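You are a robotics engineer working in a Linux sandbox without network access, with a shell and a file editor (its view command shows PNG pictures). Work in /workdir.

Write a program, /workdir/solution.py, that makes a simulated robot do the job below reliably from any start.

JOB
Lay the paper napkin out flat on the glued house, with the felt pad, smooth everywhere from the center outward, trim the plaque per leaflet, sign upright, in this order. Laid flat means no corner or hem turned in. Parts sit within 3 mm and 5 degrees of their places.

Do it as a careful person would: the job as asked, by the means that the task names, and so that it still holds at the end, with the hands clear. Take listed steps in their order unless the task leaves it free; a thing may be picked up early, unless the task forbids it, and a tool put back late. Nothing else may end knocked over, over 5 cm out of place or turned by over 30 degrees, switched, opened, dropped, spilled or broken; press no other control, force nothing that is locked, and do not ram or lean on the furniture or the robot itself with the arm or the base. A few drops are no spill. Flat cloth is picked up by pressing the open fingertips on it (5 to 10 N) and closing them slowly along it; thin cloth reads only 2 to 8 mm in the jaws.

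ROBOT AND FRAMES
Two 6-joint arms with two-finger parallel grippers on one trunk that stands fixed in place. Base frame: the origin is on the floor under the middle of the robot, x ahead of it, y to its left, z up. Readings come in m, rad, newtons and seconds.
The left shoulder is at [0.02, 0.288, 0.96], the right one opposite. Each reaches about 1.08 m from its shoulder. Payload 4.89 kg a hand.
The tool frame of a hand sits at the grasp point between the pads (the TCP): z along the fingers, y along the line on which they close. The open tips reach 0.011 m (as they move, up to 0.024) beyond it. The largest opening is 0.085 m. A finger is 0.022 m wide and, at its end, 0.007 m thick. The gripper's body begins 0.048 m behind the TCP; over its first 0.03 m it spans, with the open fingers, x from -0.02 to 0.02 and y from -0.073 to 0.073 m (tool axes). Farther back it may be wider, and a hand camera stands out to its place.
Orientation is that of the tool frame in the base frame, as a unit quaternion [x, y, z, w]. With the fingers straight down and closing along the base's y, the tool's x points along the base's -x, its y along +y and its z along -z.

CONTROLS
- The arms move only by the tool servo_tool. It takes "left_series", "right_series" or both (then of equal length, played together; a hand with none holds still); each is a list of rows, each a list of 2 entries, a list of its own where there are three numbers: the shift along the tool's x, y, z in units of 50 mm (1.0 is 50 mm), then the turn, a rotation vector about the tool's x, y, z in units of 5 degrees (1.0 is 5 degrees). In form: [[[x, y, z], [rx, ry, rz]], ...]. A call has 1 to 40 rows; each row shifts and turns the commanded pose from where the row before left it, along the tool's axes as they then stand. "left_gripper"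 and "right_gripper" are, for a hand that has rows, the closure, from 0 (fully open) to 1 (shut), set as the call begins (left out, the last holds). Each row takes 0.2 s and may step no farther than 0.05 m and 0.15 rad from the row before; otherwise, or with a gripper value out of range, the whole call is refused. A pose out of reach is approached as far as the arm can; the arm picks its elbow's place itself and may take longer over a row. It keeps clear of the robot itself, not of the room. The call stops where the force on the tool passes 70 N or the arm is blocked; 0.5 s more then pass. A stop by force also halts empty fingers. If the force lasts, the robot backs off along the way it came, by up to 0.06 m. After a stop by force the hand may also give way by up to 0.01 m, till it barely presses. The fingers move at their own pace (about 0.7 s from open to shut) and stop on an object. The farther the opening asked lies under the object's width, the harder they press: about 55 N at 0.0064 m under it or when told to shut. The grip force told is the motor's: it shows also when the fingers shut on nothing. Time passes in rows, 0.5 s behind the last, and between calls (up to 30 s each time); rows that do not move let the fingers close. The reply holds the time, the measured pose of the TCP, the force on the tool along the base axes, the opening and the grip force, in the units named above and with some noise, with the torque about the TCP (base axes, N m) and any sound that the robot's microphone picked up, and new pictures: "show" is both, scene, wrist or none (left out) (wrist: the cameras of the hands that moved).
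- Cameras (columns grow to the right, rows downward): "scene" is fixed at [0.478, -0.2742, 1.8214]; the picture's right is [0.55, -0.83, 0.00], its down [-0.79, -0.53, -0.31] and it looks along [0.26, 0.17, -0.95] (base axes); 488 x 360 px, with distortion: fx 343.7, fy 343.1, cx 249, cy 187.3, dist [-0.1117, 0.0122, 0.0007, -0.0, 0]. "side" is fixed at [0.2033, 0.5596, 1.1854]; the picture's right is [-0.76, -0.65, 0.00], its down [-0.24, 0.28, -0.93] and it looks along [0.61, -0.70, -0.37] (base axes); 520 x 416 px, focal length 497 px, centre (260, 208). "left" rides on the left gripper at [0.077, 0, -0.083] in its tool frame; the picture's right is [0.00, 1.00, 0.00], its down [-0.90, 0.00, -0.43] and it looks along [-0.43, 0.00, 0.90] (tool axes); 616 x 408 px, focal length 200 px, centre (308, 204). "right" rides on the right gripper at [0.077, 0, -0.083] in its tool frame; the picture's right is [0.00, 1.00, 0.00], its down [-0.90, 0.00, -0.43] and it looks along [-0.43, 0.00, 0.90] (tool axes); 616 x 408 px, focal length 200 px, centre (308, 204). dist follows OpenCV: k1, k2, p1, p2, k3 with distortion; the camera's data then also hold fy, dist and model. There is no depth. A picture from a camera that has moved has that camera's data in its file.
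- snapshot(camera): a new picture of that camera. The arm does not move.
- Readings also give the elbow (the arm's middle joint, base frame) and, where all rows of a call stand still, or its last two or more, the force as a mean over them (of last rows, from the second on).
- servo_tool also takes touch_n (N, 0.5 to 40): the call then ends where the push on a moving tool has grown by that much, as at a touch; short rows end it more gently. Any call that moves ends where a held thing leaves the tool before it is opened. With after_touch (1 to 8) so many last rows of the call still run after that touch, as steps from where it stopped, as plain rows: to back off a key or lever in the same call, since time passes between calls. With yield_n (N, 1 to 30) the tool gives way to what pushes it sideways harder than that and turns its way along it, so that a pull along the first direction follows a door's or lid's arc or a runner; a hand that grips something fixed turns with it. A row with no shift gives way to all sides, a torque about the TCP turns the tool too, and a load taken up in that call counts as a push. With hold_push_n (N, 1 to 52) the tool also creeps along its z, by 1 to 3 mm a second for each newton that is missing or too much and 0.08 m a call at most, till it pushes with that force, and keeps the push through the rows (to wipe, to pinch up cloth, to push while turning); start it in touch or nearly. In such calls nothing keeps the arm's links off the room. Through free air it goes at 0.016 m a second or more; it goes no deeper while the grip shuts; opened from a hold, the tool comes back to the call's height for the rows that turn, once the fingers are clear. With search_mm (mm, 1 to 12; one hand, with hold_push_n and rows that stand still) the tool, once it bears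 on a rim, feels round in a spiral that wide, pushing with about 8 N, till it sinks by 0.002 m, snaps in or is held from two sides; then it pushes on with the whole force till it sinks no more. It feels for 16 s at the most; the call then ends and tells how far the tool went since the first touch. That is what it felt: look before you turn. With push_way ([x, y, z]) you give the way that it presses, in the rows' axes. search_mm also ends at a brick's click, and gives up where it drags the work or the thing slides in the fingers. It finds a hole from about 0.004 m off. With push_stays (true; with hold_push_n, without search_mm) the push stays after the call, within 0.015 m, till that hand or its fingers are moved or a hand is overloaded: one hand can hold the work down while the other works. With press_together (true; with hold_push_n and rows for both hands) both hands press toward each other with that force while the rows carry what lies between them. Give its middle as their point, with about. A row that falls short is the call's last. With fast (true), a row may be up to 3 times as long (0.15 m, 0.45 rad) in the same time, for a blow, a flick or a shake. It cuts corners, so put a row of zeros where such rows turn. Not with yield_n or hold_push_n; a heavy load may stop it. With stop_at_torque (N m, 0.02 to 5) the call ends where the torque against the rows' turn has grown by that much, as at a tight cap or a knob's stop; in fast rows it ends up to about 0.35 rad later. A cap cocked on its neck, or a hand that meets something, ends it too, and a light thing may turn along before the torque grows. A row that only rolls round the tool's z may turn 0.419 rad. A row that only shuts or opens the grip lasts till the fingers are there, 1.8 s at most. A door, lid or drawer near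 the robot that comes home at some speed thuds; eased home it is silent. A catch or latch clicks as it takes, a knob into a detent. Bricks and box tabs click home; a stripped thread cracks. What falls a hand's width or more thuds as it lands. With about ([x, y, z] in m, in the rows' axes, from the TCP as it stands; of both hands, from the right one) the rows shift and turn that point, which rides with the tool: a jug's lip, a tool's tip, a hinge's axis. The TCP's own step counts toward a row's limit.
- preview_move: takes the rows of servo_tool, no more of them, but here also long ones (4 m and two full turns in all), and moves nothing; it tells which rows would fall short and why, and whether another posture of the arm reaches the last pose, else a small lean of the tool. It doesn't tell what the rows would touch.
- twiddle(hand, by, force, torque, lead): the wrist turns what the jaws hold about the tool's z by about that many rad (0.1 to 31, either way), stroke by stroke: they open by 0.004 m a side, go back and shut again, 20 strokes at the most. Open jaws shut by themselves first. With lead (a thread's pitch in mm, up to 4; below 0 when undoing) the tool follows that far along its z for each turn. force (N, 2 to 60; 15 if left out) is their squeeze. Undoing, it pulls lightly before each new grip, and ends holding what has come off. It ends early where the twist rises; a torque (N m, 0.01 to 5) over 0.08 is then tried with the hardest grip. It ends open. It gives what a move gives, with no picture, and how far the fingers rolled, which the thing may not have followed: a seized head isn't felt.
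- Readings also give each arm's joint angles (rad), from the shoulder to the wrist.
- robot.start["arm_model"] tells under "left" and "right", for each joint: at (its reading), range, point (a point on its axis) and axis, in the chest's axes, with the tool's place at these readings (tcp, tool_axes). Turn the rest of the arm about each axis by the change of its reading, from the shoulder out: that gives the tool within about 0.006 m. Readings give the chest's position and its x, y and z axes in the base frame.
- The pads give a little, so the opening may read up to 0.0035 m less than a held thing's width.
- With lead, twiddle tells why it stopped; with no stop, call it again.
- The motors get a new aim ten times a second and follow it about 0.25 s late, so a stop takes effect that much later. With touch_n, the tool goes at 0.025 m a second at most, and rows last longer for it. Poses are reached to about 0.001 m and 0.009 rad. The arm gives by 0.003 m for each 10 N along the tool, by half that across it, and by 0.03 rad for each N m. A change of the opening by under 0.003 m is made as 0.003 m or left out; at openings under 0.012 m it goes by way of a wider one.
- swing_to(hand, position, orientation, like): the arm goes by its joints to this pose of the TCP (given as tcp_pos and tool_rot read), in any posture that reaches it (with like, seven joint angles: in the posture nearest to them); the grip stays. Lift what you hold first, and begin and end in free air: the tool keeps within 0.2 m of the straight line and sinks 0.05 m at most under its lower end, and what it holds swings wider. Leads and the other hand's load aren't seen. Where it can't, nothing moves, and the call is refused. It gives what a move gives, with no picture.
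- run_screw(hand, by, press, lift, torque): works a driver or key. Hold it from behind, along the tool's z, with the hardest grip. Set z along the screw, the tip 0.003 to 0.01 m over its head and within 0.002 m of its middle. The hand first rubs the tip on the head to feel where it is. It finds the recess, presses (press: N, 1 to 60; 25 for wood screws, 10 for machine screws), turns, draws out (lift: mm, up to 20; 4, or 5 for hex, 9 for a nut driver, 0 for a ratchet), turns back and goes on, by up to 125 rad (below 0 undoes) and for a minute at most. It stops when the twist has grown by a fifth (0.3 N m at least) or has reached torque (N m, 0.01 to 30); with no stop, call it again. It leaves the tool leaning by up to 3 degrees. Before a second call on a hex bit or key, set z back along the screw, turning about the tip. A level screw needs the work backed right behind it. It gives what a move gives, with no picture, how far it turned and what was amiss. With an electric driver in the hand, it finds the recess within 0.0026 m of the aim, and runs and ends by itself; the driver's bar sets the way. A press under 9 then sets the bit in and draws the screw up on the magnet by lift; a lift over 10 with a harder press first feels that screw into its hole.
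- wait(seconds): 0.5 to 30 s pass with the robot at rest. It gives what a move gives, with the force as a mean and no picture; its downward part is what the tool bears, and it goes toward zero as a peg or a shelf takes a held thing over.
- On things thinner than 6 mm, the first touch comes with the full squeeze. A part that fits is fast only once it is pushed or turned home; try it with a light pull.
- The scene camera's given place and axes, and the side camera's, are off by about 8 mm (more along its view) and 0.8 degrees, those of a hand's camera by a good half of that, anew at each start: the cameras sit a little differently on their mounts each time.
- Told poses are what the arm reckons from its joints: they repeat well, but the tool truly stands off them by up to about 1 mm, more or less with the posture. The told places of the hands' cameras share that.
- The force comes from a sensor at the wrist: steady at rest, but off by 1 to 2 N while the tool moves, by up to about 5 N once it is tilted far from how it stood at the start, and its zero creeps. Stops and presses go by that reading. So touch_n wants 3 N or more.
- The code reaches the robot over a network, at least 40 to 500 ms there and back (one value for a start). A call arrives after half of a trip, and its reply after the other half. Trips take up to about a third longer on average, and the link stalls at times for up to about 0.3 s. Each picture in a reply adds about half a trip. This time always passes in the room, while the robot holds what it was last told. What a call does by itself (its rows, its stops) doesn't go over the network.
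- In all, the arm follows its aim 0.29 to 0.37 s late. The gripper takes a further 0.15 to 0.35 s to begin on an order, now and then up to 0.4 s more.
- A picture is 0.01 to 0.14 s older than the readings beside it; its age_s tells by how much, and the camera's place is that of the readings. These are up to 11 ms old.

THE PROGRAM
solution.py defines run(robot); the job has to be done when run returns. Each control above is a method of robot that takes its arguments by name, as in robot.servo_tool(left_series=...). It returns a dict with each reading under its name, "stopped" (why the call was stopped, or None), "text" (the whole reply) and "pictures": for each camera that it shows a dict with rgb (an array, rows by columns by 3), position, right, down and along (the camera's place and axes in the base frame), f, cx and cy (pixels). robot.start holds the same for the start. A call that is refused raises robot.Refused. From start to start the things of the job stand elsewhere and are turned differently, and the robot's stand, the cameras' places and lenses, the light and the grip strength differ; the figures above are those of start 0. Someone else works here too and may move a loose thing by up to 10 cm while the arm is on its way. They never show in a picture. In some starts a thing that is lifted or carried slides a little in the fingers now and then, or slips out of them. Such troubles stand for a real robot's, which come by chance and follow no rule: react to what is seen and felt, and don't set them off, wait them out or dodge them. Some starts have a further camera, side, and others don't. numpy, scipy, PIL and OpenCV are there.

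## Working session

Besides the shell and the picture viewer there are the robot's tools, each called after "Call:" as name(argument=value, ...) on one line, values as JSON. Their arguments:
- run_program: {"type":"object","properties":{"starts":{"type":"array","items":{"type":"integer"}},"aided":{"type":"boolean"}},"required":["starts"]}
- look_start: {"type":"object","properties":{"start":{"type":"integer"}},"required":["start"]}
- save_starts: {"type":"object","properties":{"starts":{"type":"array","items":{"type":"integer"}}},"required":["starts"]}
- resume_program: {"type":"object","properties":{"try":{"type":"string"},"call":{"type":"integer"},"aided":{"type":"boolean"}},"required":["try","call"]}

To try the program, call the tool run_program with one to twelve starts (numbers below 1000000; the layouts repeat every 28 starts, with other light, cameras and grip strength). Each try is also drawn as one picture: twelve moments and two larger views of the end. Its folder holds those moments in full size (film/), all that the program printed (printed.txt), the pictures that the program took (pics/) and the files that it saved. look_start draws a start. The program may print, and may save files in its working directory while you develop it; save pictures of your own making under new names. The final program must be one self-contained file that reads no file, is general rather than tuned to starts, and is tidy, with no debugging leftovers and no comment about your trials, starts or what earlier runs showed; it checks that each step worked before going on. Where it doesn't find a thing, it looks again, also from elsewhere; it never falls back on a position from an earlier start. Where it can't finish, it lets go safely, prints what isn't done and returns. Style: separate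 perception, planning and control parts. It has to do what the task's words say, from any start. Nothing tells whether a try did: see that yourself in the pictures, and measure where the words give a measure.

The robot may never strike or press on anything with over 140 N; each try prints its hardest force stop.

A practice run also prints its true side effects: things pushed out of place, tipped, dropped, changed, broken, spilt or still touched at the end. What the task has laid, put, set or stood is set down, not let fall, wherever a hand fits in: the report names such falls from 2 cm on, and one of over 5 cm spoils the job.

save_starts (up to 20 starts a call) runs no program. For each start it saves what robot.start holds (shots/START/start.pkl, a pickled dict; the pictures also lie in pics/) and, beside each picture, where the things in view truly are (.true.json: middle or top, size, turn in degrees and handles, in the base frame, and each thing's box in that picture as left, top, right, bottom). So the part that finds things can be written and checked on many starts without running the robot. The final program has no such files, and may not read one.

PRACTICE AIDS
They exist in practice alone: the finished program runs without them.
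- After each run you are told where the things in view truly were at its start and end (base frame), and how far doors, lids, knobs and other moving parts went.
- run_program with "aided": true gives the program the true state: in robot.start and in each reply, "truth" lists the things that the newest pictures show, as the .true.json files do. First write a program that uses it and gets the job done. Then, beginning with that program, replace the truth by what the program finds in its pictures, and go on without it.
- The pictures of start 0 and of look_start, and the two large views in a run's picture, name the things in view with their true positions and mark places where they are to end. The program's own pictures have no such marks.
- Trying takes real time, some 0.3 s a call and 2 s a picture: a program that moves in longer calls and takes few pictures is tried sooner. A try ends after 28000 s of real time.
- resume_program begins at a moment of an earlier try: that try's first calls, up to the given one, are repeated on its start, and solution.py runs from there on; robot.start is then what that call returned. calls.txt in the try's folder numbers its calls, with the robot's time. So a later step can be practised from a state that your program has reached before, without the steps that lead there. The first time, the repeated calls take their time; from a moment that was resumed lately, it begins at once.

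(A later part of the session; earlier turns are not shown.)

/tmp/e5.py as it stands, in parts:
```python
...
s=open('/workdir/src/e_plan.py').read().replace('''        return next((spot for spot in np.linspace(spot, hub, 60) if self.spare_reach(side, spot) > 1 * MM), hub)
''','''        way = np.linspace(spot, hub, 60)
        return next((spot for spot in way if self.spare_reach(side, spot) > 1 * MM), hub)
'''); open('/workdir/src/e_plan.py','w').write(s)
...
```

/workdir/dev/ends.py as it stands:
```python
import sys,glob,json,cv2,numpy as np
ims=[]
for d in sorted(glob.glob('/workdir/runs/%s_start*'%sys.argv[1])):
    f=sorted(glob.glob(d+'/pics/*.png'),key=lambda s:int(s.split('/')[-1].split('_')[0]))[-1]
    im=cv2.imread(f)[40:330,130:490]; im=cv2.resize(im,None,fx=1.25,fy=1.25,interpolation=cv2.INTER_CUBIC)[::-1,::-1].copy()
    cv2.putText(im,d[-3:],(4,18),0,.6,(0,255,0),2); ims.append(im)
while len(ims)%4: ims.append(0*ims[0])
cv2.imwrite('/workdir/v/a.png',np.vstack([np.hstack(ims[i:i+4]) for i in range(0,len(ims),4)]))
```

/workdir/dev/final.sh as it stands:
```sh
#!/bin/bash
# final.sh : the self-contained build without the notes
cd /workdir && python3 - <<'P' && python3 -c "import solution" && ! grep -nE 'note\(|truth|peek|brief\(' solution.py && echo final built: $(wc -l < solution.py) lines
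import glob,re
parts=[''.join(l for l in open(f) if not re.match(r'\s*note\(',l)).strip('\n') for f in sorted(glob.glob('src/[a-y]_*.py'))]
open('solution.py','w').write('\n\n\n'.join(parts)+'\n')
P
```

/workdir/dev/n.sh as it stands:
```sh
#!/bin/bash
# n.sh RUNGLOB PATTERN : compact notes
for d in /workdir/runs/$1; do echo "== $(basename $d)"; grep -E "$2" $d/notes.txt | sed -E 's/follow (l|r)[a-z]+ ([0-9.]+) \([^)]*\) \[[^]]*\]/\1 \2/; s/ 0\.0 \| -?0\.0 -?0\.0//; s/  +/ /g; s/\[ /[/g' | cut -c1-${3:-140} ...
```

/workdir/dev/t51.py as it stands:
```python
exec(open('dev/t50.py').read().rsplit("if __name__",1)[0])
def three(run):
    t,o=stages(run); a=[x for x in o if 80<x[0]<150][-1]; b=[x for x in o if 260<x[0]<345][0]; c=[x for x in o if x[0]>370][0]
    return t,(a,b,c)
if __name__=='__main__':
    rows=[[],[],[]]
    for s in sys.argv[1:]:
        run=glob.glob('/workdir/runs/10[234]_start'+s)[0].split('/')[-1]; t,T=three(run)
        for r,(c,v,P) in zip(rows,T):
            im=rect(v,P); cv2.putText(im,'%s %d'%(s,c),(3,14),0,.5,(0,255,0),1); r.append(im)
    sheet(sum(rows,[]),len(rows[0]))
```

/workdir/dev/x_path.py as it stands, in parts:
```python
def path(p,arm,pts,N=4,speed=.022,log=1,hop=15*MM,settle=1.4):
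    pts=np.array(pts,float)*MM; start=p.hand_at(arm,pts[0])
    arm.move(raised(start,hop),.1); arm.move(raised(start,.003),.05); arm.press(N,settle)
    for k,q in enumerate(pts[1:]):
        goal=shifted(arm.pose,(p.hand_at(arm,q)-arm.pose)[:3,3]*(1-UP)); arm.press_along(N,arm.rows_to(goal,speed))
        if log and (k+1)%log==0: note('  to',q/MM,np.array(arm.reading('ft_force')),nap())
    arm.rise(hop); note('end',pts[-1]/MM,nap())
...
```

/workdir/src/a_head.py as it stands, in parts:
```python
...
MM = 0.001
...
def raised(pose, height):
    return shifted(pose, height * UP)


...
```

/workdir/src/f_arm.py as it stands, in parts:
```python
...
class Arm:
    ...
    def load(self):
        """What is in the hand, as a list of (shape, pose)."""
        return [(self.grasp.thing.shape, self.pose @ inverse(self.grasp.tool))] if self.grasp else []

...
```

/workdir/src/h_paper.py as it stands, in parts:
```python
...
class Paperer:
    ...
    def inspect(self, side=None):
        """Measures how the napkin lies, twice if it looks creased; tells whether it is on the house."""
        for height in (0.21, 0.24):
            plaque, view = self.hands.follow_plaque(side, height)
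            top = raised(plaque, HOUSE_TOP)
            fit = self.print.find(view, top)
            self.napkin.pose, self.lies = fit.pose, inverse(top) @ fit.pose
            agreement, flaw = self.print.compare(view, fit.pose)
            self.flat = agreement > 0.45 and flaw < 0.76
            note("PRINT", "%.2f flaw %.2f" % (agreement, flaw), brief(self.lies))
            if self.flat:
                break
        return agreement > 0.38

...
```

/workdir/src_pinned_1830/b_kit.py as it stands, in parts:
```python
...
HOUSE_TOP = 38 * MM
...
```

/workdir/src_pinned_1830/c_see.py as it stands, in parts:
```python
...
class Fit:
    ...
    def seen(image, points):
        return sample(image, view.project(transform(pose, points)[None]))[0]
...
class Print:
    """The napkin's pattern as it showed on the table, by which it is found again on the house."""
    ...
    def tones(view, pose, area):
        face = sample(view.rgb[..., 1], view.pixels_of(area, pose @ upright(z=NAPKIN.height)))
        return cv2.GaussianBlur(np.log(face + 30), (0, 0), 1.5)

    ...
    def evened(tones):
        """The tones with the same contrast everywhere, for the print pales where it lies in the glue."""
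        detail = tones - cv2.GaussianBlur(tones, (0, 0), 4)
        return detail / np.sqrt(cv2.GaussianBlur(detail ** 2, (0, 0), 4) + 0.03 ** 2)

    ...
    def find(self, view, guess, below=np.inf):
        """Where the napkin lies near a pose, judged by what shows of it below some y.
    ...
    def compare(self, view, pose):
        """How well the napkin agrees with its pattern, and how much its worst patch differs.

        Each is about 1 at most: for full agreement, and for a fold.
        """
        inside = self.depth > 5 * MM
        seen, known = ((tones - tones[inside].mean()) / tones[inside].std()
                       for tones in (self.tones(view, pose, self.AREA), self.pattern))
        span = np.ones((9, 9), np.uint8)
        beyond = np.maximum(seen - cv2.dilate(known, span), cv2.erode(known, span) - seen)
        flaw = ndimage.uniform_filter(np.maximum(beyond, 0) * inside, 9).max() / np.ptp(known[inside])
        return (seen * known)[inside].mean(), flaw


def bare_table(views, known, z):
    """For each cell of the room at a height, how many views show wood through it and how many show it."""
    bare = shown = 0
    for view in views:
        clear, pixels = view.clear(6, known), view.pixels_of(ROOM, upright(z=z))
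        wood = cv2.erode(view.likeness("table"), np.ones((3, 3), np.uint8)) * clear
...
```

```bash
cd /workdir; dev/n.sh '107_*' 'HELD|PRINT|END|STOP|TROUBLE' 200; python3 dev/ends.py 107
```

```text
== 107_start231
 203 p24 HELD 0.67 (2.3 1.1 3.0) nap d[2.3 3.7] rot4 L[0 1 -13 1] z[0 0 0 0] top19 open1.0
 231 p25 HELD 0.69 (0.3 0.7 0.5) nap d[0.3 2.7] rot1 L[0 1 -13 0] z[0 0 0 0] top19 open1.0
 261 p26 PRINT 0.55 flaw 0.60 (2.7 2.0 -1.0)
 261 p26 END nap d[-0.3 2. ] rot1 L[0 0 -9 0] z[0 0 1 0] top15 open1.0 ([[-53, -83, 0], [55, -81, 0], [49, 27, 1], [-50, 25, 0]], 1.0)
== 107_start268
 118 p20 HELD 0.59 (-1.7 0.3 -0.8) nap d[-0.5 4. ] rot0 L[-1 -2 -13 0] z[0 0 0 2] top19 open0.97
 148 p21 PRINT 0.72 flaw 0.65 (-2.0 2.0 0.0)
 148 p21 END nap d[-1.7 2. ] rot-1 L[0 -7 -8 1] z[0 0 9 7] top11 open1.0 ([[-56, -82, 0], [52, -79, 0], [48, 22, 9], [-52, 27, 7]], 1.0)
== 107_start269
 104 p20 HELD 0.61 (-1.0 -0.4 -1.8) nap d[-0.7 3.5] rot-1 L[-1 -4 -13 0] z[0 0 0 0] top21 open0.99
 132 p21 PRINT 0.74 flaw 0.56 (-0.3 1.0 -0.2)
 132 p21 END nap d[-0.8 1.7] rot-0 L[0 -7 -7 1] z[0 0 9 0] top12 open1.0 ([[-55, -82, 0], [53, -79, 0], [50, 22, 9], [-51, 27, 0]], 1.0)
== 107_start272
 111 p20 HELD 0.52 (-0.3 -0.0 1.0) nap d[0.3 3.7] rot1 L[0 0 -12 1] z[0 0 0 0] top19 open0.98
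 143 p21 PRINT 0.69 flaw 0.54 (-1.8 2.2 1.7)
 143 p21 END nap d[-1. 1.7] rot1 L[0 -3 -7 1] z[0 0 8 2] top9 open1.0 ([[-52, -84, 0], [56, -79, 0], [48, 25, 8], [-53, 25, 2]], 1.0)
== 107_start273
 168 p22 HELD 0.63 (3.0 -1.0 0.3) nap d[2.7 2.2] rot1 L[-1 1 -14 0] z[0 0 0 1] top21 open1.0
 198 p23 HELD 0.69 (-0.7 -0.0 -0.5) nap d[-1. 3.5] rot-0 L[0 0 -14 1] z[0 0 0 3] top22 open1.0
 227 p24 PRINT 0.74 flaw 0.46 (-2.0 1.0 -0.2)
 227 p24 END nap d[-1.2 2.1] rot0 L[1 0 -8 -4] z[0 0 3 3] top11 open1.0 ([[-57, -80, 0], [51, -82, 0], [51, 27, 3], [-49, 24, 3]], 1.0)
== 107_start274
 132 p20 HELD 0.66 (-1.0 -0.3 -0.5) nap d[-0.5 1.7] rot-1 L[0 -1 -13 0] z[0 0 0 0] top21 open0.98
 162 p21 PRINT 0.63 flaw 0.59 (0.1 1.3 -2.2)
 162 p21 END nap d[-0.2 0.7] rot-3 L[0 -3 -11 0] z[0 0 9 1] top15 open1.0 ([[-57, -81, 0], [51, -84, 0], [48, 21, 9], [-48, 27, 1]], 1.0)
== 107_start275
 122 p20 HELD 0.67 (0.3 1.0 1.7) nap d[-0.6 4.6] rot2 L[-1 -3 -12 -1] z[0 0 0 3] top21 open1.0
 152 p21 PRINT 0.75 flaw 0.61 (-0.2 3.7 2.2)
 152 p21 END nap d[-1.2 3.8] rot3 L[-1 -6 -5 0] z[0 0 3 3] top12 open1.0 ([[-51, -83, 0], [55, -74, 0], [51, 28, 3], [-52, 25, 3]], 1.0)
== 107_start278
 145 p21 HELD 0.53 (-0.7 -1.3 -0.5) nap d[-0.3 2.5] rot-0 L[0 0 -12 0] z[0 0 0 0] top18 open1.0
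 178 p22 PRINT 0.71 flaw 0.53 (-1.3 1.3 0.0)
 178 p22 END nap d[-0.6 -0.5] rot1 L[0 -3 -11 -1] z[0 0 8 15] top15 open1.0 ([[-54, -84, 0], [54, -82, 0], [48, 22, 8], [-49, 22, 15]], 1.0)
```

View /workdir/v/a.png

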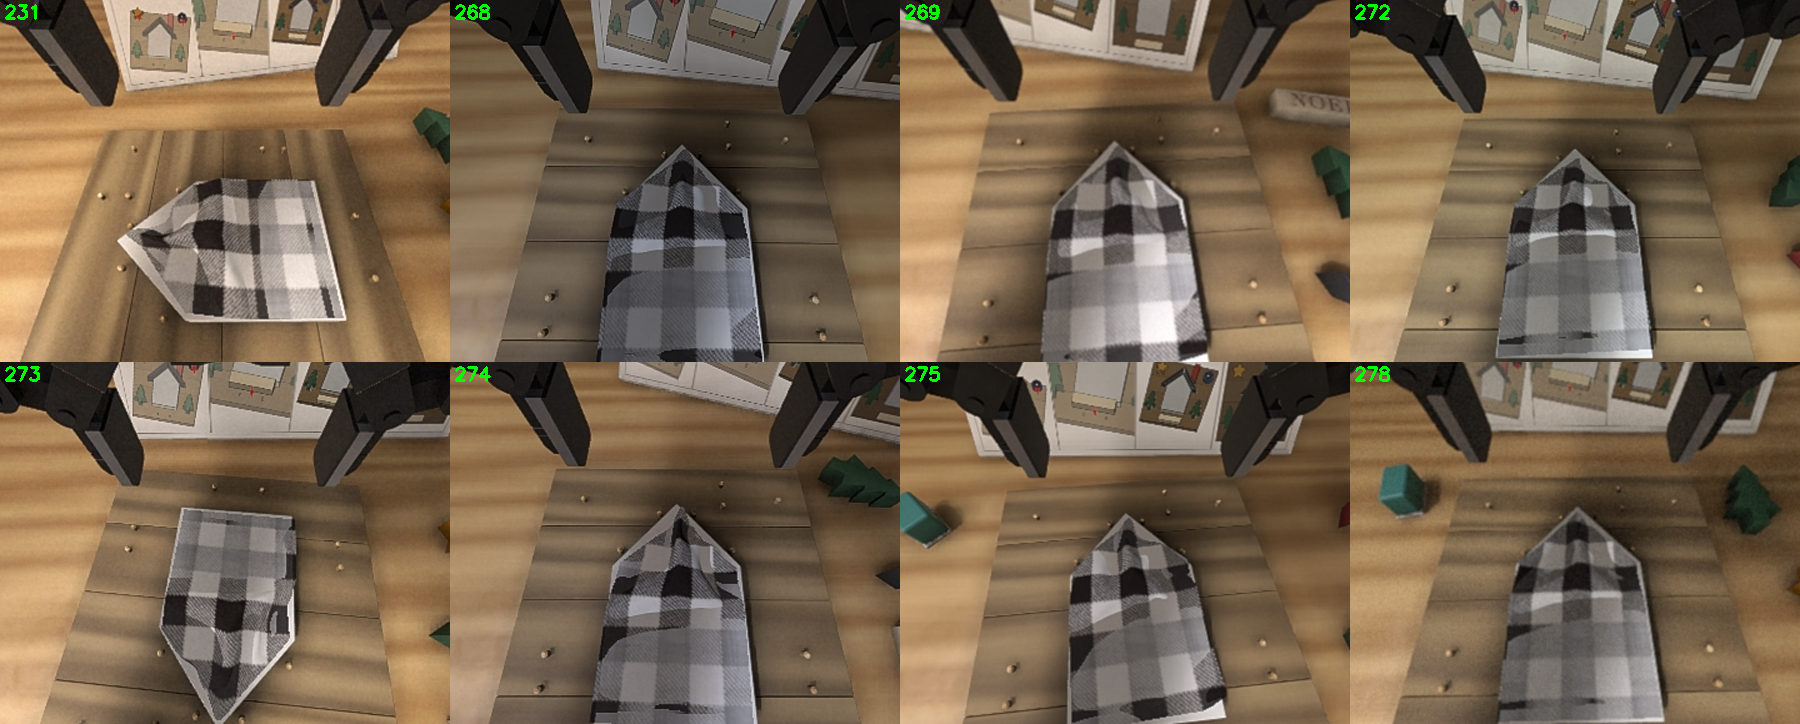

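```bash
cd /workdir; ls exp/st_* | wc -l; python3 dev/t51.py 272 275 278 274 225 231 268 2>&1 | tail -3
```

```text
36
```

View /workdir/v/a.png

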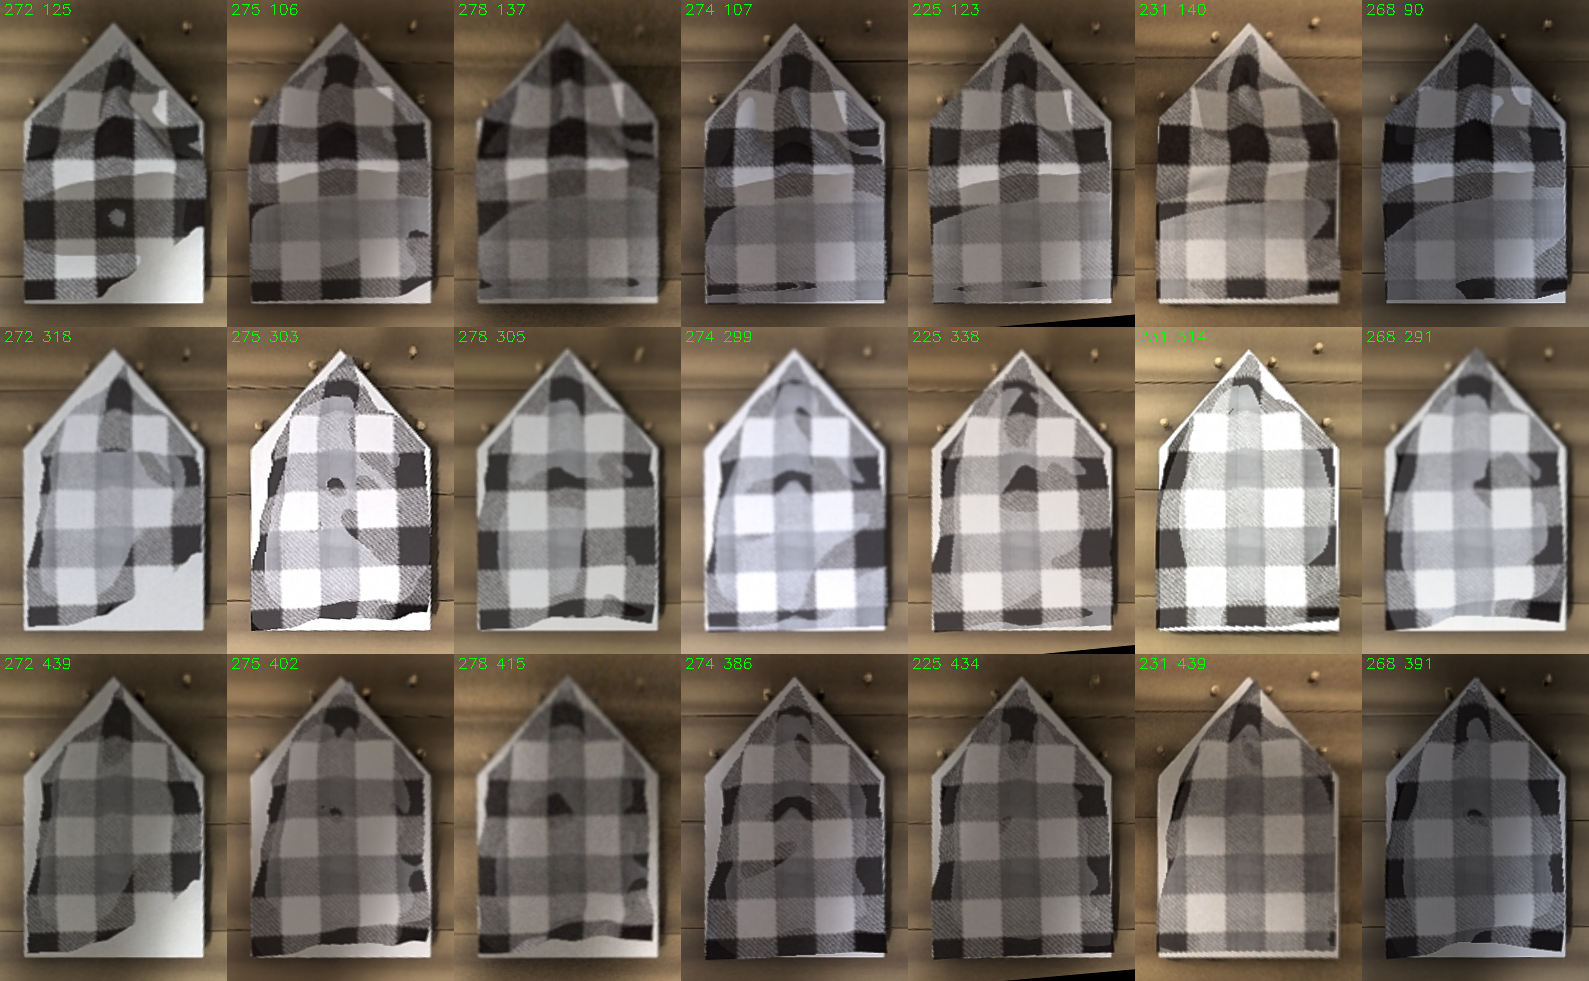

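```bash
cd /workdir; cat > dev/t54.py <<'E'
exec(open('dev/t51.py').read().rsplit("if __name__",1)[0])
def one(run):
    f='/workdir/exp/tn_%s.pkl'%run
    if os.path.exists(f): return pickle.load(open(f,'rb'))
    try: t,T=three(run)
    except Exception as e: return None
    pr=Print(*t); out=[]
    for c,v,P in T:
        fit=pr.find(v,raised(P,HOUSE_TOP)); out.append((pr.tones(v,fit.pose,pr.AREA),pr.compare(v,fit.pose)))
    r=(pr.pattern,pr.depth,out); pickle.dump(r,open(f,'wb')); return r
def bare(pattern,depth,seen):
    inside=depth>5*MM
    light=pattern>np.percentile(pattern[inside],74)
    light=(cv2.dilate(pattern,np.ones((9,9),np.uint8))>0.5*(np.percentile(pattern[inside],55)+np.percentile(pattern[inside],90)))
    core=(cv2.erode(pattern,np.ones((7,7),np.uint8))>0.5*(np.percentile(pattern[inside],55)+np.percentile(pattern[inside],90)))&inside
    y,x=np.indices(seen.shape); A=np.stack([x,y,1+0*x],-1)
    level=A@np.linalg.lstsq(A[core],seen[core],rcond=None)[0]
    d=seen-level; toned=~light&inside
    m=toned&(d>0.2*np.median(d[toned]))
    return m,[int((m&(depth>k*MM)).sum()) for k in (5,8,12,16)]
if __name__=='__main__':
    runs=sorted(os.path.basename(f)[3:-4] for f in glob.glob('/workdir/exp/st_*.pkl'))
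    with Pool(2) as p: R=p.map(one,runs)
    for r,x in zip(runs,R):
        if x: print(r,' | '.join('%.2f %.2f %s'%(*c,bare(x[0],x[1],s)[1]) for s,c in x[2]))
E
time python3 dev/t54.py
```

```text
102_start240 0.71 0.54 [206, 104, 16, 8] | 0.71 0.53 [5, 0, 0, 0] | 0.70 0.53 [53, 19, 1, 0]
102_start241 0.70 0.56 [278, 267, 267, 263] | 0.69 0.52 [69, 43, 43, 43] | 0.77 0.46 [183, 25, 0, 0]
102_start242 0.67 0.63 [325, 130, 24, 1] | 0.78 0.61 [14, 0, 0, 0] | 0.77 0.40 [165, 2, 0, 0]
102_start243 0.73 0.57 [252, 96, 14, 0] | 0.74 0.56 [113, 0, 0, 0] | 0.27 0.92 [1825, 1568, 1177, 921]
102_start244 0.72 0.53 [36, 18, 4, 0] | 0.76 0.55 [7, 0, 0, 0] | 0.73 0.59 [313, 101, 6, 0]
102_start245 0.82 0.56 [75, 4, 0, 0] | 0.70 0.47 [92, 0, 0, 0] | 0.77 0.55 [218, 33, 0, 0]
102_start246 0.68 0.60 [286, 140, 25, 0] | 0.71 0.50 [143, 21, 0, 0] | 0.78 0.42 [304, 118, 20, 0]
102_start247 0.67 0.60 [53, 7, 7, 4] | 0.79 0.56 [0, 0, 0, 0] | 0.78 0.43 [5, 0, 0, 0]
102_start248 0.72 0.49 [21, 0, 0, 0] | 0.61 0.73 [395, 302, 287, 287] | 0.76 0.38 [139, 10, 0, 0]
102_start249 0.82 0.48 [79, 8, 0, 0] | 0.72 0.47 [142, 9, 0, 0] | 0.26 0.96 [1340, 1122, 778, 609]
102_start250 0.71 0.60 [161, 81, 18, 0] | 0.79 0.56 [0, 0, 0, 0] | 0.78 0.47 [4, 0, 0, 0]
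102_start251 0.72 0.59 [268, 140, 27, 0] | 0.68 0.83 [415, 263, 238, 238] | 0.78 0.60 [266, 72, 0, 0]
103_start224 0.76 0.46 [13, 0, 0, 0] | 0.73 0.49 [198, 34, 0, 0] | 0.83 0.45 [290, 103, 0, 0]
103_start225 0.72 0.52 [266, 145, 28, 0] | 0.78 0.52 [49, 0, 0, 0] | 0.81 0.36 [159, 33, 6, 0]
103_start226 0.68 0.62 [352, 171, 88, 39] | 0.73 0.48 [205, 62, 10, 6] | 0.71 0.47 [465, 229, 73, 40]
103_start227 0.67 0.60 [301, 125, 29, 12] | 0.64 0.64 [153, 40, 0, 0] | 0.67 0.46 [217, 96, 0, 0]
103_start228 0.70 0.56 [324, 147, 24, 0] | 0.69 0.54 [259, 95, 0, 0] | 0.71 0.71 [365, 159, 4, 0]
103_start229 0.68 0.66 [505, 229, 23, 0] | 0.71 0.56 [20, 0, 0, 0] | 0.79 0.38 [70, 5, 0, 0]
103_start230 0.67 0.64 [291, 117, 22, 0] | 0.72 0.54 [124, 9, 0, 0] | 0.73 0.45 [184, 36, 0, 0]
103_start231 0.57 0.62 [468, 303, 186, 168] | 0.63 0.72 [12, 0, 0, 0] | 0.56 0.60 [258, 33, 0, 0]
103_start232 0.67 0.63 [268, 132, 26, 4] | 0.71 0.54 [283, 109, 3, 0] | 0.71 0.59 [362, 172, 17, 0]
103_start233 0.65 0.52 [207, 55, 2, 1] | 0.71 0.52 [0, 0, 0, 0] | 0.72 0.40 [238, 74, 36, 29]
103_start234 0.63 0.62 [122, 17, 0, 0] | 0.70 0.46 [137, 54, 7, 0] | 0.80 0.52 [272, 70, 0, 0]
103_start235 0.70 0.53 [48, 0, 0, 0] | 0.69 0.49 [22, 0, 0, 0] | 0.78 0.36 [125, 11, 0, 0]
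104_start268 0.74 0.66 [160, 61, 9, 0] | 0.62 0.73 [45, 0, 0, 0] | 0.68 0.46 [137, 42, 9, 0]
104_start269 0.71 0.53 [194, 142, 125, 120] | 0.64 0.60 [174, 56, 0, 0] | 0.72 0.48 [396, 191, 44, 9]
104_start270 0.81 0.36 [282, 150, 68, 3] | 0.68 0.70 [268, 115, 0, 0] | 0.70 0.59 [362, 187, 25, 0]
104_start271 0.73 0.54 [299, 143, 26, 0] | 0.69 0.55 [188, 37, 0, 0] | 0.73 0.61 [281, 109, 6, 0]
104_start272 0.78 0.45 [532, 206, 38, 0] | 0.62 0.49 [664, 214, 14, 0] | 0.63 0.61 [697, 260, 7, 0]
104_start273 0.76 0.55 [252, 95, 7, 0] | 0.70 0.49 [149, 2, 0, 0] | 0.73 0.59 [307, 85, 11, 0]
104_start274 0.66 0.60 [382, 186, 46, 0] | 0.73 0.47 [144, 22, 0, 0] | 0.74 0.59 [321, 136, 0, 0]
104_start275 0.75 0.60 [103, 38, 13, 0] | 0.63 0.63 [320, 131, 10, 0] | 0.67 0.85 [483, 216, 45, 0]
104_start276 0.76 0.46 [158, 42, 14, 7] | 0.62 0.54 [58, 13, 1, 1] | 0.75 0.41 [357, 100, 3, 0]
104_start277 0.75 0.46 [73, 1, 0, 0] | 0.66 0.49 [167, 30, 0, 0] | 0.78 0.56 [326, 81, 2, 0]
104_start278 0.75 0.47 [116, 76, 20, 0] | 0.76 0.54 [5, 0, 0, 0] | 0.74 0.42 [246, 25, 0, 0]
104_start279 0.63 0.61 [82, 29, 15, 0] | 0.63 0.61 [1357, 1278, 1278, 1275] | 0.70 0.43 [158, 49, 0, 0]
real	0m16.523s
user	0m27.553s
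sys	0m1.547s
```

```bash
cd /workdir; cat > dev/t55.py <<'E'
exec(open('dev/t54.py').read().rsplit("if __name__",1)[0])
def corner_scores(pattern,depth,seen,W=36,S=4):
    a,b=Print.evened(seen),Print.evened(pattern); H,Wd=a.shape; out=[]
    a=cv2.copyMakeBorder(a,S,S,S,S,cv2.BORDER_REPLICATE)
    for r,c in ((4,4),(4,Wd-4-W),(4,(Wd-W)//2),(108-W,4),(108-W,Wd-4-W)):
        out.append(cv2.matchTemplate(a[r:r+W+2*S,c:c+W+2*S],b[r:r+W,c:c+W],cv2.TM_CCOEFF_NORMED).max())
    return out
if __name__=='__main__':
    runs=sorted(os.path.basename(f)[3:-4] for f in glob.glob('/workdir/exp/st_*.pkl'))
    for r in runs:
        x=one(r)
        if x: print(r,' | '.join(' '.join('%3.0f'%(100*q) for q in corner_scores(x[0],x[1],s)) for s,c in x[2]))
E
time python3 dev/t55.py
```

```text
102_start240  77  88  85  61  88 |  92  91  85  79  77 |  91  83  87  81  79
102_start241  82  89  85  93  87 |  87  90  88  51  70 |  91  89  94  56  85
102_start242  87  88  85  93  79 |  87  89  87  69  77 |  93  91  94  65  78
102_start243  87  88  87  86  73 |  91  89  88  59  71 |  61  59  51  58  -1
102_start244  80  91  85  91  72 |  95  90  93  84  69 |  87  89  93  64  82
102_start245  91  82  85  55  92 |  89  90  88  55  77 |  87  93  95  66  83
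102_start246  85  82  85  90  87 |  91  85  89  55  85 |  90  92  94  52  87
102_start247  84  83  82  87  87 |  93  92  92  89  92 |  96  93  95  89  91
102_start248  86  88  83  94  75 |  86  65  64  64  69 |  92  64  66  68  81
102_start249  95  90  89  81  84 |  90  90  90  59  77 |  64  58  51  56  32
102_start250  83  91  86  82  87 |  91  91  90  79  73 |  93  96  93  77  78
102_start251  88  74  87  88  83 |  76  72  80  49  71 |  83  94  90  59  78
103_start224  85  90  87  78  81 |  91  89  88  58  73 |  92  92  93  62  75
103_start225  80  85  87  89  77 |  89  88  93  62  79 |  94  89  95  65  85
103_start226  87  90  92  83  69 |  89  94  93  80  79 |  92  96  89  72  81
103_start227  82  89  85  85  74 |  88  96  91  53  75 |  88  92  91  56  76
103_start228  82  88  82  93  76 |  82  83  86  44  70 |  86  90  94  48  74
103_start229  90  77  87  76  81 |  90  91  94  76  81 |  88  92  80  77  86
103_start230  85  90  88  92  77 |  93  86  84  55  73 |  95  89  87  58  79
103_start231  79  88  93  93  84 |  90  93  94  70  79 |  93  92  95  55  87
103_start232  85  88  85  94  79 |  88  88  87  50  66 |  93  88  94  53  83
103_start233  74  80  88  89  86 |  86  73  94  88  78 |  94  77  95  73  81
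103_start234  83  82  86  71  72 |  78  92  91  60  84 |  94  86  97  64  90
103_start235  91  75  88  87  81 |  90  96  89  60  73 |  94  95  93  61  75
104_start268  75  88  90  88  85 |  87  72  74  64  79 |  92  75  76  69  86
104_start269  86  90  83  93  74 |  91  90  89  53  71 |  91  91  92  52  71
104_start270  85  85  83  79  82 |  91  88  87  52  70 |  93  88  92  55  75
104_start271  91  76  89  83  64 |  85  90  91  50  72 |  89  92  92  53  76
104_start272  90  47  73  66  67 |  85  49  56  57  59 |  88  49  57  59  84
104_start273  82  86  77  44  96 |  94  91  94  63  75 |  93  95  94  67  82
104_start274  85  84  85  91  71 |  89  87  88  58  77 |  93  86  94  59  73
104_start275  91  80  89  90  83 |  86  77  80  48  82 |  92  68  80  49  80
104_start276  85  87  87  91  65 |  93  89  90  55  78 |  96  87  93  59  74
104_start277  90  75  88  83  72 |  88  80  88  52  80 |  93  95  94  54  66
104_start278  79  82  89  76  67 |  93  78  71  83  87 |  86  58  58  83  80
104_start279  85  86  85  87  73 |  70  71  76  42  78 |  91  88  94  61  73
real	0m0.522s
user	0m0.663s
sys	0m0.046s
```

```bash
cd /workdir; cat > dev/t56.py <<'E'
exec(open('dev/t54.py').read().rsplit("if __name__",1)[0])
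runs=sorted(os.path.basename(f)[3:-4] for f in glob.glob('/workdir/exp/st_*.pkl'))
D=[(r[-3:]+'abc'[i],x[0],x[1],s) for r in runs for x in [one(r)] if x for i,(s,c) in enumerate(x[2])]
def ev(t,eps):
    d=t-cv2.GaussianBlur(t,(0,0),4); return d/np.sqrt(cv2.GaussianBlur(d**2,(0,0),4)+eps**2)
for W,M,S in ((36,4,4),(28,4,4),(24,8,4),(24,12,4),(20,12,4),(30,10,4),(24,10,6)):
    out=[]
    for n,p,dep,s in D:
        a,b=Print.evened(s),Print.evened(p); sc=[]
        for c in (M,a.shape[1]-M-W):
            r=M; A=cv2.copyMakeBorder(a,S,S,S,S,cv2.BORDER_REPLICATE)[r:r+W+2*S,c:c+W+2*S]
            sc.append(cv2.matchTemplate(A,b[r:r+W,c:c+W],cv2.TM_CCOEFF_NORMED).max())
        out.append((min(sc),n))
    print(W,M,S,' '.join('%s:%.2f'%(n,q) for q,n in sorted(out)[:11]))
# step contrast between the light corner cell and its outer neighbours
print(np.round(D[0][1][[5,12,20,30,40,50]][:,::6],1))
E
time python3 dev/t56.py
```

```text
36 4 4 272a:0.47 272b:0.49 272c:0.49 249c:0.58 278c:0.58 243c:0.59 248c:0.64 248b:0.65 275c:0.68 279b:0.70 268b:0.72
28 4 4 272a:0.18 272b:0.19 272c:0.21 279b:0.60 233b:0.60 251b:0.63 243c:0.65 248b:0.67 271a:0.68 233c:0.69 240a:0.69
24 8 4 272b:0.15 272a:0.16 272c:0.21 279b:0.62 248b:0.64 251b:0.68 249c:0.68 243c:0.69 278c:0.71 248c:0.73 233b:0.77
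24 12 4 272a:0.29 272b:0.30 278c:0.31 272c:0.31 249c:0.32 275c:0.34 248b:0.35 243c:0.36 279b:0.41 248c:0.42 268b:0.52
20 12 4 272a:0.07 272b:0.08 272c:0.10 279b:0.41 249c:0.44 243c:0.46 248b:0.48 278c:0.54 251b:0.61 228b:0.64 248c:0.67
30 10 4 249c:0.47 243c:0.49 278c:0.53 279b:0.58 248c:0.59 248b:0.59 275c:0.60 272a:0.63 272b:0.65 272c:0.66 268b:0.68
24 10 6 272a:0.26 272b:0.31 272c:0.31 248b:0.49 278c:0.50 249c:0.53 279b:0.53 243c:0.56 248c:0.57 275c:0.59 268b:0.67
[[4.5 4.3 4.2 4.4 4.7 4.7 4.6 4.3 4.  4.  4.  4.3 4.6 4.6 4.6 4.3 4.2 4.2 4.4]
 [4.7 4.6 4.5 4.7 4.9 4.9 4.9 4.5 4.3 4.3 4.3 4.6 4.8 4.8 4.9 4.6 4.5 4.5 4.6]
 [4.9 4.8 4.8 4.9 5.1 5.  5.  4.8 4.5 4.5 4.5 4.8 4.9 5.  5.1 4.8 4.7 4.7 4.8]
 [4.9 4.8 4.8 4.9 5.1 5.  5.  4.7 4.5 4.5 4.5 4.7 4.9 5.  5.  4.8 4.7 4.7 4.7]
 [4.4 4.2 4.2 4.4 4.7 4.6 4.5 4.3 4.  4.  4.  4.3 4.5 4.5 4.6 4.3 4.2 4.2 4.3]
 [4.4 4.2 4.1 4.4 4.6 4.6 4.5 4.2 3.9 3.9 4.  4.3 4.5 4.5 4.6 4.3 4.1 4.1 4.4]]
real	0m1.098s
user	0m1.211s
sys	0m0.054s
```

```bash
cd /workdir; cat dev/ed.py; python3 - <<'E'
import re
p='src/c_see.py'; s=open(p).read()
old='''        return (seen * known)[inside].mean(), flaw
'''
new='''        return (seen * known)[inside].mean(), flaw

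    def hem_is_out(self, view, pose):
        """Whether the pattern shows in both corners of the hem; it doesn't in one that is tucked in."""
        seen, known = self.evened(self.tones(view, pose, self.AREA)), self.evened(self.pattern)
        return all(cv2.matchTemplate(seen[corner], known[corner][4:-4, 4:-4], cv2.TM_CCOEFF_NORMED).max() > 0.4
                   for corner in (np.s_[4:36, 4:36], np.s_[4:36, -36:-4]))
'''
assert old in s; s=s.replace(old,new.replace('''        return all(cv2.matchTemplate(seen[corner], known[corner][4:-4, 4:-4], cv2.TM_CCOEFF_NORMED).max() > 0.4
                   for corner in (np.s_[4:36, 4:36], np.s_[4:36, -36:-4]))
''','''        scores = (cv2.matchTemplate(seen[corner], known[corner][4:-4, 4:-4], cv2.TM_CCOEFF_NORMED).max()
                  for corner in (np.s_[4:36, 4:36], np.s_[4:36, -36:-4]))
        return min(scores) > 0.4
''')); open(p,'w').write(s)
p='src/h_paper.py'; s=open(p).read()
old="self.flat = agreement > 0.45 and flaw < 0.76\n"
assert old in s; open(p,'w').write(s.replace(old,"self.flat = agreement > 0.45 and flaw < 0.76 and self.print.hem_is_out(view, fit.pose)\n"))
E
dev/mk.sh; cat > dev/t57.py <<'E'
exec(open('dev/t51.py').read().rsplit("if __name__",1)[0])
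def one(run):
    t,T=three(run); pr=Print(*t)
    return [pr.hem_is_out(v,pr.find(v,raised(P,HOUSE_TOP)).pose) for c,v,P in T]
if __name__=='__main__':
    runs=sorted(os.path.basename(f)[3:-4] for f in glob.glob('/workdir/exp/st_*.pkl'))
    with Pool(2) as p: R=p.map(one,runs)
    print([(r,x) for r,x in zip(runs,R) if not all(x)],len(R))
E
python3 dev/t57.py; cat src/f_arm.py; cat dev/x_rub.py | head -60; ls -t runs | head -3; grep -n "" runs/104_start275/calls.txt | sed -n '100,112p;150,200p' | cut -c1-150
```

```text
def sub(f,a,b,n=1):
    f='/workdir/src/'+f; s=open(f).read(); assert s.count(a)>=1,(f,a); open(f,'w').write(s.replace(a,b) if n==0 else s.replace(a,b,n))
def cut(f,a,b,new=''):
    f='/workdir/src/'+f; s=open(f).read(); i=s.index(a); j=s.index(b,i+1) if b else len(s); open(f,'w').write(s[:i]+new+s[j:])
built
[('104_start272', [np.False_, np.False_, np.False_])] 36
# ======================================================================================
# Control
# ======================================================================================

ROW_TIME = 0.2
STILL = [[0, 0, 0], [0, 0, 0]]


class Link:
    """The robot and its newest readings."""

    def __init__(self, robot):
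        self.robot = robot
        self.readings = dict(robot.start)

    def servo(self, **arguments):
        try:
            reply = self.robot.servo_tool(**arguments)
        except self.robot.Refused as refusal:
            raise Trouble(f"a move was refused: {refusal}") from refusal
        self.readings.update(reply)
        return reply["stopped"] or ""


class Arm:
    """Moves one hand and takes pictures with its camera."""

    def __init__(self, link, side):
        start = link.robot.start
        self.link, self.side = link, side
        self.kinematics = Kinematics(start["arm_model"][side], np.array(start["chest position"]))
        self.eye = Eye(inverse(self.pose) @ camera_pose(start["pictures"][side]))
        self.grasp = None

    def reading(self, name):
        return self.link.readings[f"{self.side}_{name}"]

    @property
    def pose(self):
        rotation = Rotation.from_quat(self.reading("tool_rot")).as_matrix()
        return pose_of(self.reading("tcp_pos"), rotation)

    @property
    def opening(self):
        return self.reading("width")

    @property
    def squeeze(self):
        return self.reading("finger_force")

    @property
    def holds(self):
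        """Whether the fingers still press on something as wide as what they took."""
        width = self.grasp.width
        if self.grasp.light:
            return self.squeeze > 0.8 or self.opening > width - 0.25 * MM
        return max(width - 6 * MM, 0.8 * MM) < self.opening < width + 6 * MM

    @property
    def holds_lightly(self):
        return self.opening < self.grasp.width + 0.8 * MM and self.squeeze < 9

    @property
    def load(self):
        """What is in the hand, as a list of (shape, pose)."""
        return [(self.grasp.thing.shape, self.pose @ inverse(self.grasp.tool))] if self.grasp else []

    def look(self):
        picture = self.link.robot.snapshot(camera=self.side)["pictures"][self.side]
        return View(picture, self.eye, self.opening)

    def rows_to(self, goal, speed, turn=0.14):
        """Rows that lead straight to a pose; none turns by more than so many radians."""
        start = self.pose
        for count in itertools.count(int(distance(start, goal) / speed / ROW_TIME) + 1):
            poses = [self.kinematics.between(start, goal, k / count) for k in range(1, count + 1)]
            steps = [inverse(a) @ b for a, b in zip([start, *poses], poses)]
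            if max(np.linalg.norm(turn_of(step)) for step in steps) < min(turn, 0.06 + 0.6 * speed):
                return [[list(step[:3, 3] / 0.05), list(np.degrees(turn_of(step)) / 5)] for step in steps]

    def play(self, rows, opening=None, **options):
        """Runs the rows and tells whether they ended at a touch."""
        if opening is not None:
            options[self.side + "_gripper"] = float(np.clip(1 - opening / FULL_OPENING, 0, 1))
        for first in range(0, len(rows), 40):
            stopped = self.link.servo(**{self.side + "_series": rows[first:first + 40]}, **options)
            if self.grasp and not self.holds:
                raise Slipped(f"the {self.grasp.thing.shape.name} slipped from the {self.side} hand")
            if "left the tool" in stopped:
                return False
            if stopped and not {"touch_n", "search_mm"} & set(options):
                raise Blocked(f"the {self.side} arm was stopped: {stopped}")
            if stopped:
                return True
        return False

    def move(self, goal, speed=0.2, opening=None, within=3 * MM):
        """Goes straight to a pose, and corrects what is left of the way if that is too much."""
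        for attempt in range(3):
            there = distance(self.pose, goal) < within and angle_between(self.pose, goal) < 500 * within
            if there and (attempt or opening is None):
                return
            self.play(self.rows_to(goal, speed) + [STILL], opening)
        if distance(self.pose, goal) > 10 * MM:
            raise Trouble(f"the {self.side} arm doesn't get where it is sent")

    def rise(self, height, speed=0.08):
        self.move(raised(self.pose, height), speed)

    def set_opening(self, opening):
        """Opens or shuts the fingers; they are told again if they were halted on their way."""
        for _ in range(4):
            self.play([STILL] * 5, opening)
            if not self.link.readings["stopped"]:
                break

    def close_gently(self, width):
        """Shuts the fingers on a thing of that width with about 2 N; tells whether that worked.

        Fingertips that catch on a wider foot are brought a little higher.
        """
        asked = width - 0.8 * MM
        for _ in range(6):
            self.set_opening(asked)
            note("gentle", "%.2f" % (asked / MM), self.opening, self.squeeze)
            caught = self.opening > width + 0.3 * MM
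            if not caught and 1.0 < self.squeeze < 3.2:
                return True
            asked += 0 if caught else 0.08 * MM * np.sign(self.squeeze - 2.0)
            self.set_opening(asked + 6 * MM)
            if caught:
                self.play(self.rows_to(raised(self.pose, 1 * MM), 0.01))
        return False

    def feel_to(self, goal, force, speed=0.01):
        """Goes slowly toward a pose and tells whether something was touched on the way."""
        return self.play(self.rows_to(goal, speed), touch_n=force)

    def press(self, force, seconds, **options):
        """Presses straight down. A jolt ends that early, with the hand backed off."""
        with suppress(Blocked):
            self.press_along(force, [STILL] * round(seconds / ROW_TIME), **options)

    def press_along(self, force, rows, **options):
        self.play(rows, hold_push_n=force, push_way=list(-self.pose[2, :3]), **options)


BASE=dict(lean=16,tips=10,N=4,speed=0.022,dabs=1,still=1.4,hold=6)
VAR={3:dict(),5:dict(),13:dict(dabs=0,speed=0.04,still=0.8),12:dict(dabs=0,speed=0.04,still=0.8)}
def short(): return napkin_truth()[4:]
def rub(arm,holder,plan,tool,N,speed,still,hold,**k):
    at=lambda spot: plan.pad_at(arm.side,spot)@tool
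    aside=raised(at(plan.CENTRE+0.08*plan.toward(arm.side)),HOVER); arm.move(raised(aside,.03),.15); arm.move(aside,.1)
    H=plan.holding(holder.side)
    holder.move(raised(H,.15),opening=SPREAD); holder.move(raised(H,7*MM),0.08,within=1*MM); holder.feel_to(raised(H,-.01),4); holder.press(hold,1.0,push_stays=True)
    note('hold',holder.look() and short())
    for end in plan.strokes(arm.side):
        down=at(plan.CENTRE); arm.move(raised(down,.015),.1); arm.move(raised(down,.003),.05); arm.press(N,still)
        arm.press_along(N,arm.rows_to(shifted(arm.pose,(at(end)-down)[:3,3]),speed)); s=tilts(arm,at(end)); arm.rise(.015)
        note(end/MM,s,holder.look() and short())
    arm.move(aside,.1); holder.rise(.06,.05); note('off',holder.look() and short()); holder.move(PARKED[holder.side])
def rub_try(robot,**V):
    link=Link(robot); L,R=Arm(link,'left'),Arm(link,'right'); P=truth_pose(TRUTH['plaque']); T=true_of('felt pad')
    R.move(PARKED['right']); lay_now(L,P); note('laid',L.look() and short())
    tool=take_pad(L,T,V['lean'],V['tips'],1)
    plan=Smoothing(Bench({s:P for s in HANDS},[],None,None))
    L.move(raised(plan.pad_at('left',plan.CENTRE)@tool,.05),.12)
    if V['dabs']:
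        for spot in plan.dabs():
            goal=plan.pad_at('left',spot)@tool
            L.move(raised(goal,.015),.1); L.move(raised(goal,.003),.05); L.press(V['N'],V['still']); L.rise(.015)
        L.rise(.05); note('dabbed',L.look() and short())
    rub(L,R,plan,tool,**V)
    S=upright(0.72,0.21,TABLE); L.move(raised(S@tool,.08),.12); L.move(raised(S@tool,.006),.05); L.feel_to(raised(S@tool,-.006),4); L.set_opening(.048); L.rise(.1); L.look(); L.move(PARKED['left'])
    R.move(raised(S@tool,.15)); R.look(); tool=take_pad(R,true_of('felt pad'),V['lean'],V['tips'],1)
    rub(R,L,plan,tool,**V)
    R.move(raised(plan.pad_at('right',plan.CENTRE)@tool,.12),.12); note('END',R.look() and short())
def run(robot):
    k=which(robot); note(k,VAR[k]); rub_try(robot,**{**BASE,**VAR[k]})
107_start231
107_start273
107_start274
100:100 202.3 s servo_tool
101:101 203.6 s servo_tool
102:102 205.0 s servo_tool
103:103 206.7 s servo_tool
104:104 209.0 s servo_tool
105:105 210.5 s servo_tool
106:106 211.7 s servo_tool
107:107 213.4 s servo_tool
108:108 215.0 s servo_tool
109:109 217.2 s servo_tool
110:110 218.7 s servo_tool
111:111 220.0 s servo_tool
112:112 221.6 s servo_tool
150:150 286.5 s servo_tool
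151:151 288.4 s servo_tool
152:152 290.0 s servo_tool
153:153 292.3 s servo_tool
154:154 293.8 s servo_tool
155:155 295.0 s servo_tool
156:156 297.1 s servo_tool
157:157 298.7 s servo_tool
158:158 301.0 s servo_tool
159:159 302.5 s servo_tool
160:160 303.7 s servo_tool
161:161 305.5 s servo_tool
162:162 307.2 s servo_tool
163:163 309.4 s servo_tool
164:164 310.9 s servo_tool
165:165 312.7 s servo_tool
166:166 314.4 s servo_tool
167:167 316.6 s servo_tool
168:168 318.1 s servo_tool
169:169 319.4 s servo_tool
170:170 321.0 s servo_tool
171:171 322.6 s servo_tool
172:172 324.9 s servo_tool
173:173 326.3 s servo_tool
174:174 327.6 s servo_tool
175:175 329.8 s servo_tool
176:176 331.5 s servo_tool
177:177 333.7 s servo_tool
178:178 335.2 s servo_tool
179:179 336.7 s servo_tool
180:180 338.3 s servo_tool
181:181 340.6 s servo_tool
182:182 342.1 s servo_tool
183:183 343.9 s servo_tool
184:184 345.6 s servo_tool
185:185 347.8 s servo_tool
186:186 349.3 s servo_tool
187:187 351.9 s servo_tool
188:188 353.5 s servo_tool
189:189 355.8 s servo_tool
190:190 357.2 s servo_tool
191:191 358.5 s servo_tool
192:192 360.8 s servo_tool
193:193 365.2 s servo_tool
194:194 366.9 s servo_tool
195:195 368.7 s servo_tool
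196:196 370.1 s servo_tool
197:197 372.1 s servo_tool
198:198 373.9 s servo_tool
199:199 375.8 s servo_tool
200:200 377.2 s servo_tool
```

```bash
cd /workdir; dev/final.sh; awk 'length>110' solution.py; cp solution.py final_0135.py; cp -r src src_old_0135
```

```text
final built: 2549 lines
```

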